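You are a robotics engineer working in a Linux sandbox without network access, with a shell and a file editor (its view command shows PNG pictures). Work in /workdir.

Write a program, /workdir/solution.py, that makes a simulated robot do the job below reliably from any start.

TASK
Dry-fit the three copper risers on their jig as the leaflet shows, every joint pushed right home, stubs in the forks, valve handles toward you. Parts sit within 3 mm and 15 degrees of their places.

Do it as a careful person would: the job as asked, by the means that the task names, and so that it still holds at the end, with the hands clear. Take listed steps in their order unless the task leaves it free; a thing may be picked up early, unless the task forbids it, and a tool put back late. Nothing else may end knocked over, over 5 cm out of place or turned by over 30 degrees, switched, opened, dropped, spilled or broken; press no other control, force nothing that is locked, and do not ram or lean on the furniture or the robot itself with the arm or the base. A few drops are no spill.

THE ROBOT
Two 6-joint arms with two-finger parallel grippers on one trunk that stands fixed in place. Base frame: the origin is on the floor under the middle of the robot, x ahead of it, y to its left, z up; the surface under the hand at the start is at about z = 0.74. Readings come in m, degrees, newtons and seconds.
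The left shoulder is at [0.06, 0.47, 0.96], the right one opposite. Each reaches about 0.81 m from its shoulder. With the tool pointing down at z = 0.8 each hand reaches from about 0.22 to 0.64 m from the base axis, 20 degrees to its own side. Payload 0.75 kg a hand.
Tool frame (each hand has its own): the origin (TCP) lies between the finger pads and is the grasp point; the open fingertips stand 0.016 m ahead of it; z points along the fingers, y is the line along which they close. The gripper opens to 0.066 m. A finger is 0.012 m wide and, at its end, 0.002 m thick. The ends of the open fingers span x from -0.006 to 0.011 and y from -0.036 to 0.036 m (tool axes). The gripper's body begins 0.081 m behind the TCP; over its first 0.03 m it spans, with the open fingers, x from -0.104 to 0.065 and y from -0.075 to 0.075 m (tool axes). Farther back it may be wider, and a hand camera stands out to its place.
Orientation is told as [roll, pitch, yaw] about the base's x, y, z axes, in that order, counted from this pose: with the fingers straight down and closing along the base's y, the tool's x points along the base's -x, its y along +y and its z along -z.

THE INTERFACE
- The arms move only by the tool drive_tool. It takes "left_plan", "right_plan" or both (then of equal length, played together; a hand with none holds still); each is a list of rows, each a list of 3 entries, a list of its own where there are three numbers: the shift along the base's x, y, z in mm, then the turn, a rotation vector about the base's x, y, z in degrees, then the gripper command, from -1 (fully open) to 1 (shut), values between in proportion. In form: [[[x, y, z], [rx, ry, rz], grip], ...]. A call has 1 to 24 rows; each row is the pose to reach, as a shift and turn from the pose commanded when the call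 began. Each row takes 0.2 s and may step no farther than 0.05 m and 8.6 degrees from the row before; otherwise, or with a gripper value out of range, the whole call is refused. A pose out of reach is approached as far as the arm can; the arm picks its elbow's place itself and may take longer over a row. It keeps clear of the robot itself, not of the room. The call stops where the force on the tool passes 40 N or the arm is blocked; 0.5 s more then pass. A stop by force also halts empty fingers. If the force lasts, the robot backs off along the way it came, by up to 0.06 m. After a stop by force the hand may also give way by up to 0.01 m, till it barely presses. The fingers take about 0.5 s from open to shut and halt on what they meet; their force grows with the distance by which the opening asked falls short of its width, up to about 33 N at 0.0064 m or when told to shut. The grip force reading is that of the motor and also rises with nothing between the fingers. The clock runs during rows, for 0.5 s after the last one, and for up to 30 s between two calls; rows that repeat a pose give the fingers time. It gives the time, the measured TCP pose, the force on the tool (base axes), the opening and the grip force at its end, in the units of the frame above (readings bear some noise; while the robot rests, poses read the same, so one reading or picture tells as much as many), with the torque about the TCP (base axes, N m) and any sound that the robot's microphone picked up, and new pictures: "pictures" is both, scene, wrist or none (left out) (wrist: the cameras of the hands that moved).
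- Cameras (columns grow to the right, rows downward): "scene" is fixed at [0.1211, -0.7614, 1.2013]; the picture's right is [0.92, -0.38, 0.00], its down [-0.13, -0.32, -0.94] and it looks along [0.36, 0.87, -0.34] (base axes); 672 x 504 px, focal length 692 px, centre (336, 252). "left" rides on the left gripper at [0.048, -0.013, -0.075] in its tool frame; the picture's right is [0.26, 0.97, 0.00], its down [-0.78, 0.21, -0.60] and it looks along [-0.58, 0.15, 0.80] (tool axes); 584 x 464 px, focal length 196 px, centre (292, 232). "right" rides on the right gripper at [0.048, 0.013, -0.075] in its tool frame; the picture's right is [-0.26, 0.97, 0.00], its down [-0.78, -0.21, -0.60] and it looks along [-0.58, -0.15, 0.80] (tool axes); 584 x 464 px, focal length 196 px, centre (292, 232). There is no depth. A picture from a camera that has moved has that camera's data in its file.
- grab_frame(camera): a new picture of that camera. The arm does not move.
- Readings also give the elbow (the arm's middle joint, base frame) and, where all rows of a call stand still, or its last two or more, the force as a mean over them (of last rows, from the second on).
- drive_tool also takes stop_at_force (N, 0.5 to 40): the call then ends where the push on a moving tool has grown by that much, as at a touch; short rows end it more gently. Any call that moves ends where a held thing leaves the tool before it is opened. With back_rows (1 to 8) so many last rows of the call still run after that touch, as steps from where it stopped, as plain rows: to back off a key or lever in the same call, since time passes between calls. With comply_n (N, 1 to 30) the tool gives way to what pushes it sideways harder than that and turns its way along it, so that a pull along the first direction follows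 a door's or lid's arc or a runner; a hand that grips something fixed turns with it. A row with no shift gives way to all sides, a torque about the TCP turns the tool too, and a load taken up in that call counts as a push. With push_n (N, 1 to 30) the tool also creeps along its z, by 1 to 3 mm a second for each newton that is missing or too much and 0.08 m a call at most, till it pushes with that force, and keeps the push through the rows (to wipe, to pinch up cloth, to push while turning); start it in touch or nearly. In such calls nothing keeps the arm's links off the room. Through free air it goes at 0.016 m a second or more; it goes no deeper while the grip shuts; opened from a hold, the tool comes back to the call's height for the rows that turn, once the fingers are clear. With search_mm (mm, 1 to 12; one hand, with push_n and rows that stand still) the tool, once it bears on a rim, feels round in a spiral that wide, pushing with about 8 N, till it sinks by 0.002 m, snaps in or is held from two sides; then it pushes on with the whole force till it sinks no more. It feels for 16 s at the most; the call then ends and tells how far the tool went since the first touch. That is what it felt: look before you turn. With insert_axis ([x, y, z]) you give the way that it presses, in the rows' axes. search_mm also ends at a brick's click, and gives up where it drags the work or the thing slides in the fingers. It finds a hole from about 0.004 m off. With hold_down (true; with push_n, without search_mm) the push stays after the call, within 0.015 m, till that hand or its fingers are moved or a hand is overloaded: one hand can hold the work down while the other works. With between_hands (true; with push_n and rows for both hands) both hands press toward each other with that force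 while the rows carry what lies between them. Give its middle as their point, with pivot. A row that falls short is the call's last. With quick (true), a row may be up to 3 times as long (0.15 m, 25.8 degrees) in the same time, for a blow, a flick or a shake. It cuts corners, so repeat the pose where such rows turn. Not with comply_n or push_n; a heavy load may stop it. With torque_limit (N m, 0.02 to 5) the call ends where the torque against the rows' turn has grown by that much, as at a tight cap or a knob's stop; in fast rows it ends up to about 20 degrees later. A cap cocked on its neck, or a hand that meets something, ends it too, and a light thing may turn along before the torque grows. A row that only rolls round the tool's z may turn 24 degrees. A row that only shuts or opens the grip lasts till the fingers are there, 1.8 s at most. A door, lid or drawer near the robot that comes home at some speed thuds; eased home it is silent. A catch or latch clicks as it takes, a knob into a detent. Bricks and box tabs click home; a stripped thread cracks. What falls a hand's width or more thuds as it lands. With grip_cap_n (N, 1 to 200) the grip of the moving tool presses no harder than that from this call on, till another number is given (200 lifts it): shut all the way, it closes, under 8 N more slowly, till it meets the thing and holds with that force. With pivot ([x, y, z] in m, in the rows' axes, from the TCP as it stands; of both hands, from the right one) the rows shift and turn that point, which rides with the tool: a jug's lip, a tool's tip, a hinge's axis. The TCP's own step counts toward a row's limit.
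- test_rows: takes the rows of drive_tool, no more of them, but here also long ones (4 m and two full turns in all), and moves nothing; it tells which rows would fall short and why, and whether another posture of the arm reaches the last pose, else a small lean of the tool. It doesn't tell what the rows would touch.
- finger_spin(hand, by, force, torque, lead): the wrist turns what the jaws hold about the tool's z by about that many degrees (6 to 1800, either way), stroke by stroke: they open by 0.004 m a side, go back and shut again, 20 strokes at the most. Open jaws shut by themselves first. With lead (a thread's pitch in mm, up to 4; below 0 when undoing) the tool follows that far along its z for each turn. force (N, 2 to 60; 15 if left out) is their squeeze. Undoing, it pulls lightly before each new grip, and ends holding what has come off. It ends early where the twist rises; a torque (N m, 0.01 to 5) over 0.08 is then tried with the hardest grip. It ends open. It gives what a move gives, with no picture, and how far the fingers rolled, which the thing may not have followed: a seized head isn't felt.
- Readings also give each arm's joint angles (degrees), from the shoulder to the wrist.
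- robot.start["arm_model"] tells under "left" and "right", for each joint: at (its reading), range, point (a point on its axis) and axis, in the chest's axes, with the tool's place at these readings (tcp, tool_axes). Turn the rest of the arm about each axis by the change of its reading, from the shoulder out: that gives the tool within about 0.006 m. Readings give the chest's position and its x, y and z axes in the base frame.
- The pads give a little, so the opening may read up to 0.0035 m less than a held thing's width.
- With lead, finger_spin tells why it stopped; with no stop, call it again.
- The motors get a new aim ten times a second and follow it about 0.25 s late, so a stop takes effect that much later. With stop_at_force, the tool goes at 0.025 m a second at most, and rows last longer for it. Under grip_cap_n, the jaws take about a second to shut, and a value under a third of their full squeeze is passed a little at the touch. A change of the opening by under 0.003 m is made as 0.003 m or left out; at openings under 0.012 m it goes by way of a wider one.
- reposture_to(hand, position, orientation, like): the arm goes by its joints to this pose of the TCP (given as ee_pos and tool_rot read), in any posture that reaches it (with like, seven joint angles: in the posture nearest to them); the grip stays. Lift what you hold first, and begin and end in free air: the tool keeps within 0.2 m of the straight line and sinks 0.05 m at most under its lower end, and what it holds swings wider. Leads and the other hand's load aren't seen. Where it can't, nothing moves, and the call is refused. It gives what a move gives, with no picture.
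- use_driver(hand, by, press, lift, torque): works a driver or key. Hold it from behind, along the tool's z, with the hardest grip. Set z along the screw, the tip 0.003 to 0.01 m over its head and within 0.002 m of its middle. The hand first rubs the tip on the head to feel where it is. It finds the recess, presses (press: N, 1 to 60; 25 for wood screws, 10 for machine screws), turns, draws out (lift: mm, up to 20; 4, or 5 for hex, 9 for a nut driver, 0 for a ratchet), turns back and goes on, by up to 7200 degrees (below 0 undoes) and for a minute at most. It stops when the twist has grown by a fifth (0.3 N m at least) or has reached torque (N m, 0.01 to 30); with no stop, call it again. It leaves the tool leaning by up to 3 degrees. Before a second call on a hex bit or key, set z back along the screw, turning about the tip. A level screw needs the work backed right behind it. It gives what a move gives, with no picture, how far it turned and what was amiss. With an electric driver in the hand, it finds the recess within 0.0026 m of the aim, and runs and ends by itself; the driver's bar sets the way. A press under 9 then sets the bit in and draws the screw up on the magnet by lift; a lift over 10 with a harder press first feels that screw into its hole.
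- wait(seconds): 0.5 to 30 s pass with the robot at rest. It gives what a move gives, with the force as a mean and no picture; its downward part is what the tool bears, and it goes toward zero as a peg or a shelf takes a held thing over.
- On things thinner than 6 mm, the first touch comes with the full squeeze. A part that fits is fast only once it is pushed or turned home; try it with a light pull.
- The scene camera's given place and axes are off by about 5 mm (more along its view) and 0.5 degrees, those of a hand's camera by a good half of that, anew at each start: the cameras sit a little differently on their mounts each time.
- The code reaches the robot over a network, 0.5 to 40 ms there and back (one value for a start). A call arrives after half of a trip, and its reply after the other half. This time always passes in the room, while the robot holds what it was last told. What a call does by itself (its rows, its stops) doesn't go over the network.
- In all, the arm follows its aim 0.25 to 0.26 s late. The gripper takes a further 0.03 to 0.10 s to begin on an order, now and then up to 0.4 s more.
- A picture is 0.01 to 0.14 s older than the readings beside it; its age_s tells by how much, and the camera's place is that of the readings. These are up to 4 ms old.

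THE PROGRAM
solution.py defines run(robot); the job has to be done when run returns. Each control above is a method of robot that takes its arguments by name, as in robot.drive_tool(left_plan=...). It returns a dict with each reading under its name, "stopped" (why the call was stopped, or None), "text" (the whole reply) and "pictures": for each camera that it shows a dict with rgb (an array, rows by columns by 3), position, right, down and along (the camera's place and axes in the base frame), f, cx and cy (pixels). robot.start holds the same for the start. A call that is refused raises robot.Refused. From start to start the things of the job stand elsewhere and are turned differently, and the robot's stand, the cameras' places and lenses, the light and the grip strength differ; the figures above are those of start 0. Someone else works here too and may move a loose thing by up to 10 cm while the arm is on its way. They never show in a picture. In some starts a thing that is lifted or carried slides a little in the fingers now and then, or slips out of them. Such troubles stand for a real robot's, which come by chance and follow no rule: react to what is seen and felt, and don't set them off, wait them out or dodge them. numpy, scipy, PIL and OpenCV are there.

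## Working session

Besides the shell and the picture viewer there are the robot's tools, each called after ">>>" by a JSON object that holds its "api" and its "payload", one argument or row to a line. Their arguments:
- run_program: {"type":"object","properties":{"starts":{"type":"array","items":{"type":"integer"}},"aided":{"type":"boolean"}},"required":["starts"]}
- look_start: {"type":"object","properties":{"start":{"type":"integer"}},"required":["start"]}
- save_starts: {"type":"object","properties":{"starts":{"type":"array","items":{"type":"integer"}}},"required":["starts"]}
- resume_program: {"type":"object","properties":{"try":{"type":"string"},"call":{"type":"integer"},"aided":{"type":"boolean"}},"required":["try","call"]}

Start 0 reads:
clock: 0.0
left_ee_pos: [0.2912, 0.2024, 1.1282]
left_tool_rot: [0.9, 0.8, -0.2]
left_wrist_force: [0.2, -0.1, 0.8]
left_torque: [0.02, -0.02, 0.02]
left_width: 0.066
left_grasp_force: 0.0
left_joint angles: [49.2, 1.2, 0.0, 75.5, 0.1, 104.5, 48.9]
left_elbow: [0.103, 0.4199, 1.2591]
right_ee_pos: [0.3315, -0.1207, 1.0195]
right_tool_rot: [-1.0, 0.8, 0.3]
right_wrist_force: [-0.4, -0.4, -0.3]
right_torque: [0.0, -0.02, 0.01]
right_width: 0.066
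right_grasp_force: 0.0
right_joint angles: [52.1, 17.5, 0.0, 74.3, 0.1, 89.5, 51.8]
right_elbow: [0.15, -0.3538, 1.228]
chest position: [0.0001, 0.0001, 0.9599]
chest axes: [[1.0, 0.0, 0.0], [0.0, 1.0, 0.0], [0.0, 0.0, 1.0]]
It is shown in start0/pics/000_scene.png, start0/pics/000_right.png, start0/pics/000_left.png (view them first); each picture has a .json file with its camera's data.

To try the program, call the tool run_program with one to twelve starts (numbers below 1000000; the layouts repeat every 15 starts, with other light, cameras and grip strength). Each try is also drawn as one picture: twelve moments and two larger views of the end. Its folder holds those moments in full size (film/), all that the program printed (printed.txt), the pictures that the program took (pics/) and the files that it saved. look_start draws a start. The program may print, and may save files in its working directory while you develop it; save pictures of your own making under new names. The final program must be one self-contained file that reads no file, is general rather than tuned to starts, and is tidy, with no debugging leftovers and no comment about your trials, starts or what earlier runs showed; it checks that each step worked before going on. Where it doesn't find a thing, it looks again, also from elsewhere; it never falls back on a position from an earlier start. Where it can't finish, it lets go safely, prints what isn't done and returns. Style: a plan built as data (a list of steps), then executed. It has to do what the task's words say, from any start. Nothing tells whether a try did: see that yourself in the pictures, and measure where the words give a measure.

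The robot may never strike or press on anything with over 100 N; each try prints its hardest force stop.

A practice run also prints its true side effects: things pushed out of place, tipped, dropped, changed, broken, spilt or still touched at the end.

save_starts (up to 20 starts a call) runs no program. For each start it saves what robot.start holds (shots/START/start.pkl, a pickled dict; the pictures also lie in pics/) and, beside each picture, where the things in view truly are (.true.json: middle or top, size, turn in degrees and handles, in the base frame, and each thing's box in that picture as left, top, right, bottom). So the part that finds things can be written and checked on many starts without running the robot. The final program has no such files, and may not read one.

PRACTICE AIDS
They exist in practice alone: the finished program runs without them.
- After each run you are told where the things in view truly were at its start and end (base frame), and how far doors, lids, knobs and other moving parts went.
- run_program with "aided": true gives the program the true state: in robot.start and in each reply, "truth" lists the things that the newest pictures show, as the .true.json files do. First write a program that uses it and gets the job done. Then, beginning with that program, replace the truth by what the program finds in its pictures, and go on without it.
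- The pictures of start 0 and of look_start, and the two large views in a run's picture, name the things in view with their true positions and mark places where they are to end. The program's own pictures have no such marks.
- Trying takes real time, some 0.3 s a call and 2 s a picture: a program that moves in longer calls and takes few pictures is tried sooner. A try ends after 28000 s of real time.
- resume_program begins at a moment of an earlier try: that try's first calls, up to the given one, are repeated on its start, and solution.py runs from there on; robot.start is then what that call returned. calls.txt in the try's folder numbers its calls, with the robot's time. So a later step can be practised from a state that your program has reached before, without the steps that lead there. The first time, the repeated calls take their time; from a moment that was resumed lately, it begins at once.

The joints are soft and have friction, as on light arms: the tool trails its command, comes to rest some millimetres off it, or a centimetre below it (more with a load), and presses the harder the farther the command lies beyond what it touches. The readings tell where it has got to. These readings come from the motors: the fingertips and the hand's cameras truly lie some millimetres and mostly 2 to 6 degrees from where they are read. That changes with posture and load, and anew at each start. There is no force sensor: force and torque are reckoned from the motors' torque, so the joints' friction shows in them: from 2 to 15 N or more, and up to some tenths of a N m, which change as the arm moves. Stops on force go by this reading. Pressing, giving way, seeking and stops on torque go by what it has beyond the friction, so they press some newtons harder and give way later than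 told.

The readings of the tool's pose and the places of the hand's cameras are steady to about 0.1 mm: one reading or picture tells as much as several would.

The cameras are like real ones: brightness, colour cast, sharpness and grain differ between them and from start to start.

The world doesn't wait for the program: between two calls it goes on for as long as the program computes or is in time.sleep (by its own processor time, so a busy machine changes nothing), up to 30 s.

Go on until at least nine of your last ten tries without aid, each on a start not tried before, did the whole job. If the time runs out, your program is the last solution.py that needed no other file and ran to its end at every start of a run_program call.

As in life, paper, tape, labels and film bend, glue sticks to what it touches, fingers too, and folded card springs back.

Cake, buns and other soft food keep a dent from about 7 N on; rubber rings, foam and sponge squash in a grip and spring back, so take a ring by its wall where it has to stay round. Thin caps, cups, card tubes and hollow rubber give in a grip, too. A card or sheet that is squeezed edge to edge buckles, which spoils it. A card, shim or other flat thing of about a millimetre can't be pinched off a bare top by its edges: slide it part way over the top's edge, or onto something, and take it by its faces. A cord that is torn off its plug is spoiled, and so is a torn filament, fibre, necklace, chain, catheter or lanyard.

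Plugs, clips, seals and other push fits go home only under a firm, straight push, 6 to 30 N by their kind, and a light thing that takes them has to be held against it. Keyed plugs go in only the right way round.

```bash
cd /workdir; ls -laR . | head -50; cat start0/pics/*.json; nproc; free -g; python3 -c "import cv2, scipy, numpy; print(cv2.__version__, scipy.__version__, numpy.__version__)"; python3 --version
```

```text
.:
total 16
drwxr-xr-x  4 agent agent 4096 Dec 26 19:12 .
drwxr-xr-x 22 root  root  4096 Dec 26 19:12 ..
drwxr-xr-x  2 agent agent 4096 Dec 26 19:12 pics
drwxr-xr-x  3 agent agent 4096 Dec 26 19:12 start0

./pics:
total 8
drwxr-xr-x 2 agent agent 4096 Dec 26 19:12 .
drwxr-xr-x 4 agent agent 4096 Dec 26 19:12 ..

./start0:
total 12
drwxr-xr-x 3 agent agent 4096 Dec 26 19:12 .
drwxr-xr-x 4 agent agent 4096 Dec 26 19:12 ..
drwxr-xr-x 2 agent agent 4096 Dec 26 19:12 pics

./start0/pics:
total 1360
drwxr-xr-x 2 agent agent   4096 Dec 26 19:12 .
drwxr-xr-x 3 agent agent   4096 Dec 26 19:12 ..
-rw-r--r-- 1 agent agent    197 Jan  1  1970 000_left.json
-rw-r--r-- 1 agent agent 362076 Jan  1  1970 000_left.png
-rw-r--r-- 1 agent agent    199 Jan  1  1970 000_right.json
-rw-r--r-- 1 agent agent 461306 Jan  1  1970 000_right.png
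-rw-r--r-- 1 agent agent    199 Jan  1  1970 000_scene.json
-rw-r--r-- 1 agent agent 544574 Jan  1  1970 000_scene.png
{"position": [0.2437, 0.1892, 1.2032], "right": [-0.2514, 0.9677, 0.0184], "down": [0.7844, 0.1925, 0.5896], "along": [0.567, 0.1626, -0.8075], "f": 195.9, "cx": 292.0, "cy": 232.0, "age_s": 0.047}{"position": [0.2833, -0.1067, 1.0948], "right": [0.2514, 0.9677, -0.0193], "down": [0.7845, -0.192, 0.5897], "along": [0.567, -0.1634, -0.8074], "f": 195.9, "cx": 292.0, "cy": 232.0, "age_s": 0.038}{"position": [0.1211, -0.7614, 1.2013], "right": [0.9248, -0.3805, 0.0], "down": [-0.1297, -0.3152, -0.9401], "along": [0.3577, 0.8694, -0.3408], "f": 692.4, "cx": 336.0, "cy": 252.0, "age_s": 0.085}2
               total        used        free      shared  buff/cache   available
Mem:               3           0           3           0           0           3
Swap:              0           0           0
4.12.0 1.16.1 2.3.5
Python 3.13.15
```

View /workdir/start0/pics/000_scene.png

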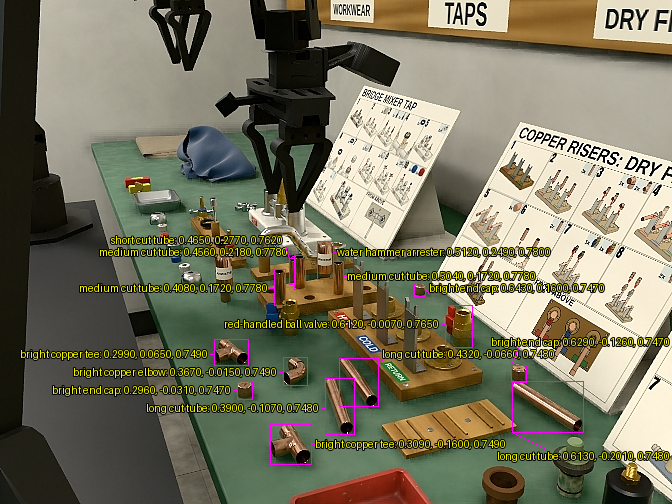

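View /workdir/start0/pics/000_right.png

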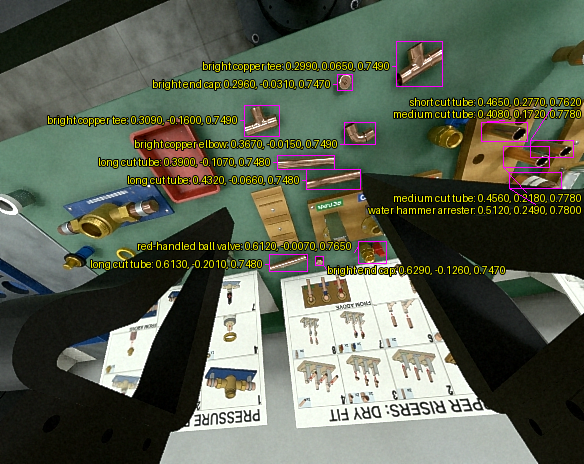

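View /workdir/start0/pics/000_left.png

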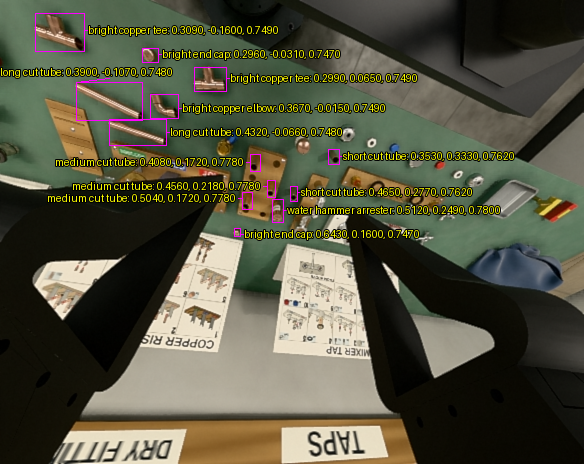

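>>> {"api": "save_starts", "payload": {
  "starts": [0,1,2,3,4,5,6,7,8,9,10,11,12,13,14]
}}

```text
shots/0: start.pkl, pics/000_scene.true.json, pics/000_right.true.json, pics/000_left.true.json
shots/1: start.pkl, pics/000_scene.true.json, pics/000_right.true.json, pics/000_left.true.json
shots/2: start.pkl, pics/000_scene.true.json, pics/000_right.true.json, pics/000_left.true.json
shots/3: start.pkl, pics/000_scene.true.json, pics/000_right.true.json, pics/000_left.true.json
shots/4: start.pkl, pics/000_scene.true.json, pics/000_right.true.json, pics/000_left.true.json
shots/5: start.pkl, pics/000_scene.true.json, pics/000_right.true.json, pics/000_left.true.json
shots/6: start.pkl, pics/000_scene.true.json, pics/000_right.true.json, pics/000_left.true.json
shots/7: start.pkl, pics/000_scene.true.json, pics/000_right.true.json, pics/000_left.true.json
shots/8: start.pkl, pics/000_scene.true.json, pics/000_right.true.json, pics/000_left.true.json
shots/9: start.pkl, pics/000_scene.true.json, pics/000_right.true.json, pics/000_left.true.json
shots/10: start.pkl, pics/000_scene.true.json, pics/000_right.true.json, pics/000_left.true.json
shots/11: start.pkl, pics/000_scene.true.json, pics/000_right.true.json, pics/000_left.true.json
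shots/12: start.pkl, pics/000_scene.true.json, pics/000_right.true.json, pics/000_left.true.json
shots/13: start.pkl, pics/000_scene.true.json, pics/000_right.true.json, pics/000_left.true.json
shots/14: start.pkl, pics/000_scene.true.json, pics/000_right.true.json, pics/000_left.true.json
```

```bash
cd /workdir; ls -R shots/0; for f in shots/0/pics/*.true.json; do echo $f; cat $f; echo; done; python3 -c "
import pickle
d=pickle.load(open('shots/0/start.pkl','rb'))
for k,v in d.items():
    if k=='pictures':
        for c,p in v.items(): print(c,{a:(b if a!='rgb' else b.shape) for a,b in p.items()})
    else: print(k,v)
"
```

```text
shots/0:
pics
start.pkl

shots/0/pics:
000_left.json
000_left.png
000_left.true.json
000_right.json
000_right.png
000_right.true.json
000_scene.json
000_scene.png
000_scene.true.json
shots/0/pics/000_left.true.json
{"time_s": 0.0, "things": [{"name": "medium cut tube", "centre": [0.408, 0.172, 0.778], "size": [0.016, 0.016, 0.065], "yaw": 90.0, "tilt": 0, "foot_top_z": [0.746, 0.811], "box": [250, 154, 260, 171]}, {"name": "medium cut tube", "centre": [0.456, 0.218, 0.778], "size": [0.016, 0.016, 0.065], "yaw": 90.0, "tilt": 0, "foot_top_z": [0.746, 0.811], "box": [267, 180, 275, 197]}, {"name": "medium cut tube", "centre": [0.504, 0.172, 0.778], "size": [0.016, 0.016, 0.065], "yaw": 90.0, "tilt": 0, "foot_top_z": [0.746, 0.811], "box": [242, 192, 252, 209]}, {"name": "bright copper tee", "centre": [0.299, 0.065, 0.749], "size": [0.017, 0.033, 0.05], "yaw": -164.0, "tilt": 90, "foot_top_z": [0.74, 0.757], "box": [194, 67, 226, 91]}, {"name": "bright copper tee", "centre": [0.309, -0.16, 0.749], "size": [0.017, 0.033, 0.05], "yaw": -178.0, "tilt": 90, "foot_top_z": [0.74, 0.757], "box": [35, 13, 84, 51]}, {"name": "bright copper elbow", "centre":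 [0.367, -0.015, 0.749], "size": [0.017, 0.037, 0.037], "yaw": 149.0, "tilt": 90, "foot_top_z": [0.74, 0.757], "box": [150, 94, 178, 118]}, {"name": "long cut tube", "centre": [0.613, -0.201, 0.748], "size": [0.016, 0.016, 0.095], "yaw": 8.0, "tilt": 90, "foot_top_z": [0.74, 0.756]}, {"name": "bright end cap", "centre": [0.643, 0.16, 0.747], "size": [0.017, 0.017, 0.015], "yaw": -131.0, "tilt": 0, "foot_top_z": [0.74, 0.755], "box": [234, 228, 240, 236]}, {"name": "long cut tube", "centre": [0.432, -0.066, 0.748], "size": [0.016, 0.016, 0.095], "yaw": -3.0, "tilt": 90, "foot_top_z": [0.74, 0.756], "box": [109, 119, 166, 145]}, {"name": "bright end cap", "centre": [0.629, -0.126, 0.747], "size": [0.017, 0.017, 0.015], "yaw": 5.0, "tilt": 0, "foot_top_z": [0.74, 0.755]}, {"name": "long cut tube", "centre": [0.39, -0.107, 0.748], "size": [0.016, 0.016, 0.095], "yaw": -11.0, "tilt": 90, "foot_top_z": [0.74, 0.756], "box": [76, 82, 142, 120]}, {"name": "bright end cap", "centre": [0.296, -0.031, 0.747], "size": [0.017, 0.017, 0.015], "yaw": 83.0, "tilt": 0, "foot_top_z": [0.74, 0.755], "box": [142, 48, 158, 62]}, {"name": "short cut tube", "centre": [0.465, 0.277, 0.762], "size": [0.016, 0.016, 0.045], "yaw": -109.0, "tilt": 0, "foot_top_z": [0.74, 0.785], "box": [290, 186, 297, 201]}, {"name": "short cut tube", "centre": [0.353, 0.333, 0.762], "size": [0.016, 0.016, 0.045], "yaw": 53.0, "tilt": 0, "foot_top_z": [0.74, 0.785], "box": [328, 149, 339, 164]}, {"name": "red-handled ball valve", "centre": [0.612, -0.007, 0.765], "size": [0.029, 0.048, 0.049], "yaw": -178.0, "tilt": 0, "foot_top_z": [0.74, 0.789]}, {"name": "water hammer arrester", "centre": [0.512, 0.249, 0.78], "size": [0.026, 0.026, 0.08], "yaw": -34.0, "tilt": 0, "foot_top_z": [0.74, 0.819], "box": [272, 199, 283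, 222]}]}
shots/0/pics/000_right.true.json
{"time_s": 0.0, "things": [{"name": "medium cut tube", "centre": [0.408, 0.172, 0.778], "size": [0.016, 0.016, 0.065], "yaw": 90.0, "tilt": 0, "foot_top_z": [0.746, 0.811], "box": [481, 122, 527, 141]}, {"name": "medium cut tube", "centre": [0.456, 0.218, 0.778], "size": [0.016, 0.016, 0.065], "yaw": 90.0, "tilt": 0, "foot_top_z": [0.746, 0.811], "box": [503, 146, 549, 167]}, {"name": "medium cut tube", "centre": [0.504, 0.172, 0.778], "size": [0.016, 0.016, 0.065], "yaw": 90.0, "tilt": 0, "foot_top_z": [0.746, 0.811]}, {"name": "bright copper tee", "centre": [0.299, 0.065, 0.749], "size": [0.017, 0.033, 0.05], "yaw": -164.0, "tilt": 90, "foot_top_z": [0.74, 0.757], "box": [396, 41, 442, 86]}, {"name": "bright copper tee", "centre": [0.309, -0.16, 0.749], "size": [0.017, 0.033, 0.05], "yaw": -178.0, "tilt": 90, "foot_top_z": [0.74, 0.757], "box": [244, 105, 279, 136]}, {"name": "bright copper elbow", "centre": [0.367, -0.015, 0.749], "size": [0.017, 0.037, 0.037], "yaw": 149.0, "tilt": 90, "foot_top_z": [0.74, 0.757], "box": [344, 122, 375, 144]}, {"name": "long cut tube", "centre": [0.613, -0.201, 0.748], "size": [0.016, 0.016, 0.095], "yaw": 8.0, "tilt": 90, "foot_top_z": [0.74, 0.756], "box": [269, 254, 307, 271]}, {"name": "bright end cap", "centre": [0.643, 0.16, 0.747], "size": [0.017, 0.017, 0.015], "yaw": -131.0, "tilt": 0, "foot_top_z": [0.74, 0.755]}, {"name": "long cut tube", "centre": [0.432, -0.066, 0.748], "size": [0.016, 0.016, 0.095], "yaw": -3.0, "tilt": 90, "foot_top_z": [0.74, 0.756], "box": [306, 169, 360, 189]}, {"name": "bright end cap", "centre": [0.629, -0.126, 0.747], "size": [0.017, 0.017, 0.015], "yaw": 5.0, "tilt": 0, "foot_top_z": [0.74, 0.755], "box": [315, 256, 323, 265]}, {"name": "long cut tube",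 "centre": [0.39, -0.107, 0.748], "size": [0.016, 0.016, 0.095], "yaw": -11.0, "tilt": 90, "foot_top_z": [0.74, 0.756], "box": [277, 155, 334, 169]}, {"name": "bright end cap", "centre": [0.296, -0.031, 0.747], "size": [0.017, 0.017, 0.015], "yaw": 83.0, "tilt": 0, "foot_top_z": [0.74, 0.755], "box": [337, 74, 352, 90]}, {"name": "short cut tube", "centre": [0.465, 0.277, 0.762], "size": [0.016, 0.016, 0.045], "yaw": -109.0, "tilt": 0, "foot_top_z": [0.74, 0.785], "box": [530, 140, 573, 157]}, {"name": "short cut tube", "centre": [0.353, 0.333, 0.762], "size": [0.016, 0.016, 0.045], "yaw": 53.0, "tilt": 0, "foot_top_z": [0.74, 0.785]}, {"name": "red-handled ball valve", "centre": [0.612, -0.007, 0.765], "size": [0.029, 0.048, 0.049], "yaw": -178.0, "tilt": 0, "foot_top_z": [0.74, 0.789], "box": [358, 241, 386, 263]}, {"name": "water hammer arrester", "centre": [0.512, 0.249, 0.78], "size": [0.026, 0.026, 0.08], "yaw": -34.0, "tilt": 0, "foot_top_z": [0.74, 0.819], "box": [509, 172, 561, 188]}]}
shots/0/pics/000_scene.true.json
{"time_s": 0.0, "things": [{"name": "medium cut tube", "centre": [0.408, 0.172, 0.778], "size": [0.016, 0.016, 0.065], "yaw": 90.0, "tilt": 0, "foot_top_z": [0.746, 0.811], "box": [274, 269, 285, 305]}, {"name": "medium cut tube", "centre": [0.456, 0.218, 0.778], "size": [0.016, 0.016, 0.065], "yaw": 90.0, "tilt": 0, "foot_top_z": [0.746, 0.811], "box": [294, 255, 305, 289]}, {"name": "medium cut tube", "centre": [0.504, 0.172, 0.778], "size": [0.016, 0.016, 0.065], "yaw": 90.0, "tilt": 0, "foot_top_z": [0.746, 0.811], "box": [333, 261, 343, 295]}, {"name": "bright copper tee", "centre": [0.299, 0.065, 0.749], "size": [0.017, 0.033, 0.05], "yaw": -164.0, "tilt": 90, "foot_top_z": [0.74, 0.757], "box": [214, 339, 248, 365]}, {"name": "bright copper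 tee", "centre": [0.309, -0.16, 0.749], "size": [0.017, 0.033, 0.05], "yaw": -178.0, "tilt": 90, "foot_top_z": [0.74, 0.757], "box": [270, 424, 311, 464]}, {"name": "bright copper elbow", "centre": [0.367, -0.015, 0.749], "size": [0.017, 0.037, 0.037], "yaw": 149.0, "tilt": 90, "foot_top_z": [0.74, 0.757], "box": [283, 357, 307, 385]}, {"name": "long cut tube", "centre": [0.613, -0.201, 0.748], "size": [0.016, 0.016, 0.095], "yaw": 8.0, "tilt": 90, "foot_top_z": [0.74, 0.756], "box": [512, 381, 583, 432]}, {"name": "bright end cap", "centre": [0.643, 0.16, 0.747], "size": [0.017, 0.017, 0.015], "yaw": -131.0, "tilt": 0, "foot_top_z": [0.74, 0.755], "box": [414, 283, 425, 296]}, {"name": "long cut tube", "centre": [0.432, -0.066, 0.748], "size": [0.016, 0.016, 0.095], "yaw": -3.0, "tilt": 90, "foot_top_z": [0.74, 0.756], "box": [339, 358, 378, 406]}, {"name": "bright end cap", "centre": [0.629, -0.126, 0.747], "size": [0.017, 0.017, 0.015], "yaw": 5.0, "tilt": 0, "foot_top_z": [0.74, 0.755], "box": [511, 365, 526, 382]}, {"name": "long cut tube", "centre": [0.39, -0.107, 0.748], "size": [0.016, 0.016, 0.095], "yaw": -11.0, "tilt": 90, "foot_top_z": [0.74, 0.756], "box": [325, 378, 354, 434]}, {"name": "bright end cap", "centre": [0.296, -0.031, 0.747], "size": [0.017, 0.017, 0.015], "yaw": 83.0, "tilt": 0, "foot_top_z": [0.74, 0.755], "box": [237, 381, 252, 399]}, {"name": "short cut tube", "centre": [0.465, 0.277, 0.762], "size": [0.016, 0.016, 0.045], "yaw": -109.0, "tilt": 0, "foot_top_z": [0.74, 0.785], "box": [289, 258, 295, 284]}, {"name": "short cut tube", "centre": [0.353, 0.333, 0.762], "size": [0.016, 0.016, 0.045], "yaw": 53.0, "tilt": 0, "foot_top_z": [0.74, 0.785]}, {"name": "red-handled ball valve", "centre": [0.612, -0.007, 0.765], "size": [0.029, 0.048, 0.049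], "yaw": -178.0, "tilt": 0, "foot_top_z": [0.74, 0.789], "box": [445, 305, 472, 347]}, {"name": "water hammer arrester", "centre": [0.512, 0.249, 0.78], "size": [0.026, 0.026, 0.08], "yaw": -34.0, "tilt": 0, "foot_top_z": [0.74, 0.819], "box": [317, 241, 333, 279]}]}
stopped None
text clock: 0.0
left_ee_pos: [0.2912, 0.2024, 1.1282]
left_tool_rot: [0.9, 0.8, -0.2]
left_wrist_force: [0.2, -0.1, 0.8]
left_torque: [0.02, -0.02, 0.02]
left_width: 0.066
left_grasp_force: 0.0
left_joint angles: [49.2, 1.2, 0.0, 75.5, 0.1, 104.5, 48.9]
left_elbow: [0.103, 0.4199, 1.2591]
right_ee_pos: [0.3315, -0.1207, 1.0195]
right_tool_rot: [-1.0, 0.8, 0.3]
right_wrist_force: [-0.4, -0.4, -0.3]
right_torque: [0.0, -0.02, 0.01]
right_width: 0.066
right_grasp_force: 0.0
right_joint angles: [52.1, 17.5, 0.0, 74.3, 0.1, 89.5, 51.8]
right_elbow: [0.15, -0.3538, 1.228]
chest position: [0.0001, 0.0001, 0.9599]
chest axes: [[1.0, 0.0, 0.0], [0.0, 1.0, 0.0], [0.0, 0.0, 1.0]]
clock 0.0
left_ee_pos [0.2912, 0.2024, 1.1282]
left_tool_rot [0.9, 0.8, -0.2]
left_wrist_force [0.2, -0.1, 0.8]
left_torque [0.02, -0.02, 0.02]
left_width 0.066
left_grasp_force 0.0
left_joint angles [49.2, 1.2, 0.0, 75.5, 0.1, 104.5, 48.9]
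left_elbow [0.103, 0.4199, 1.2591]
right_ee_pos [0.3315, -0.1207, 1.0195]
right_tool_rot [-1.0, 0.8, 0.3]
right_wrist_force [-0.4, -0.4, -0.3]
right_torque [0.0, -0.02, 0.01]
right_width 0.066
right_grasp_force 0.0
right_joint angles [52.1, 17.5, 0.0, 74.3, 0.1, 89.5, 51.8]
right_elbow [0.15, -0.3538, 1.228]
chest position [0.0001, 0.0001, 0.9599]
chest axes [[1.0, 0.0, 0.0], [0.0, 1.0, 0.0], [0.0, 0.0, 1.0]]
scene {'position': array([ 0.1211, -0.7614,  1.2013]), 'right': array([ 0.9248, -0.3805,  0.    ]), 'down': array([-0.1297, -0.3152, -0.9401]), 'along': array([ 0.3577,  0.8694, -0.3408]), 'f': 692.4, 'cx': 336.0, 'cy': 252.0, 'age_s': 0.085, 'rgb': (504, 672, 3)}
right {'position': array([ 0.2833, -0.1067,  1.0948]), 'right': array([ 0.2514,  0.9677, -0.0193]), 'down': array([ 0.7845, -0.192 ,  0.5897]), 'along': array([ 0.567 , -0.1634, -0.8074]), 'f': 195.9, 'cx': 292.0, 'cy': 232.0, 'age_s': 0.038, 'rgb': (464, 584, 3)}
left {'position': array([0.2437, 0.1892, 1.2032]), 'right': array([-0.2514,  0.9677,  0.0184]), 'down': array([0.7844, 0.1925, 0.5896]), 'along': array([ 0.567 ,  0.1626, -0.8075]), 'f': 195.9, 'cx': 292.0, 'cy': 232.0, 'age_s': 0.047, 'rgb': (464, 584, 3)}
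arm_model {'left': {'at': [49.2, 1.18, 0.0, 75.49, 0.05, 104.54, 48.94], 'range': [[-175.0, 175.0], [-104.0, 70.0], [0.0, 0.0], [2.0, 178.0], [-175.0, 175.0], [-105.0, 126.0], [-175.0, 175.0]], 'point': [[0.06, 0.47, -0.0481], [0.06, 0.47, 0.0], [0.06, 0.47, 0.0], [0.1029, 0.4203, 0.2987], [0.2301, 0.273, 0.3448], [0.2937, 0.1993, 0.3679], [0.2922, 0.2009, 0.2632]], 'axis': [[0.0, 0.0, -1.0], [0.7569, 0.6535, 0.0], [0.0, 0.0, 0.0], [0.7569, 0.6535, 0.0], [-0.6359, 0.7365, -0.2306], [0.7571, 0.6533, -0.0009], [0.0145, -0.0154, 0.9998]], 'slides': [False, False, False, False, False, False, False], 'tcp': [0.2909, 0.2024, 0.1682], 'tool_axes': [[-0.9999, 0.0038, 0.0137], [0.004, 0.9999, 0.0154], [-0.0137, 0.0154, -0.9998]]}, 'right': {'at': [52.13, 17.46, 0.0, 74.29, 0.07, 89.52, 51.8], 'range': [[-175.0, 175.0], [-104.0, 70.0], [0.0, 0.0], [2.0, 178.0], [-175.0, 175.0], [-105.0, 126.0], [-175.0, 175.0]], 'point': [[0.06, -0.47, -0.048], [0.06, -0.47, 0.0], [0.06, -0.47, 0.0], [0.1501, -0.3541, 0.2683], [0.2728, -0.1963, 0.2622], [0.3342, -0.1174, 0.2592], [0.3327, -0.1191, 0.1545]], 'axis': [[0.0, 0.0, 1.0], [-0.7895, 0.6138, 0.0], [0.0, 0.0, 0.0], [-0.7895, 0.6138, 0.0], [0.6135, 0.7891, -0.0304], [-0.7894, 0.6138, 0.0011], [-0.0145, -0.0167, -0.9998]], 'slides': [False, False, False, False, False, False, False], 'tcp': [0.3314, -0.1207, 0.0595], 'tool_axes': [[-0.9999, -0.0049, 0.0138], [-0.0052, 0.9998, -0.0167], [-0.0137, -0.0167, -0.9998]]}}
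```

```bash
cd /workdir; mkdir -p tmp; python3 -c "
import cv2, numpy as np
ims=[cv2.imread(f'shots/{i}/pics/000_scene.png') for i in range(15)]
for k in range(4):
    s=ims[4*k:4*k+4]
    while len(s)<4: s.append(np.zeros_like(ims[0]))
    cv2.imwrite(f'tmp/scenes{k}.png',np.vstack([np.hstack(s[:2]),np.hstack(s[2:])]))
im=ims[0]
cv2.imwrite('tmp/leaf.png',cv2.resize(im[100:420,420:672],None,fx=4,fy=4,interpolation=cv2.INTER_CUBIC))
cv2.imwrite('tmp/work.png',cv2.resize(im[220:504,180:620],None,fx=3,fy=3,interpolation=cv2.INTER_CUBIC))
"
```

```text
(no output)
```

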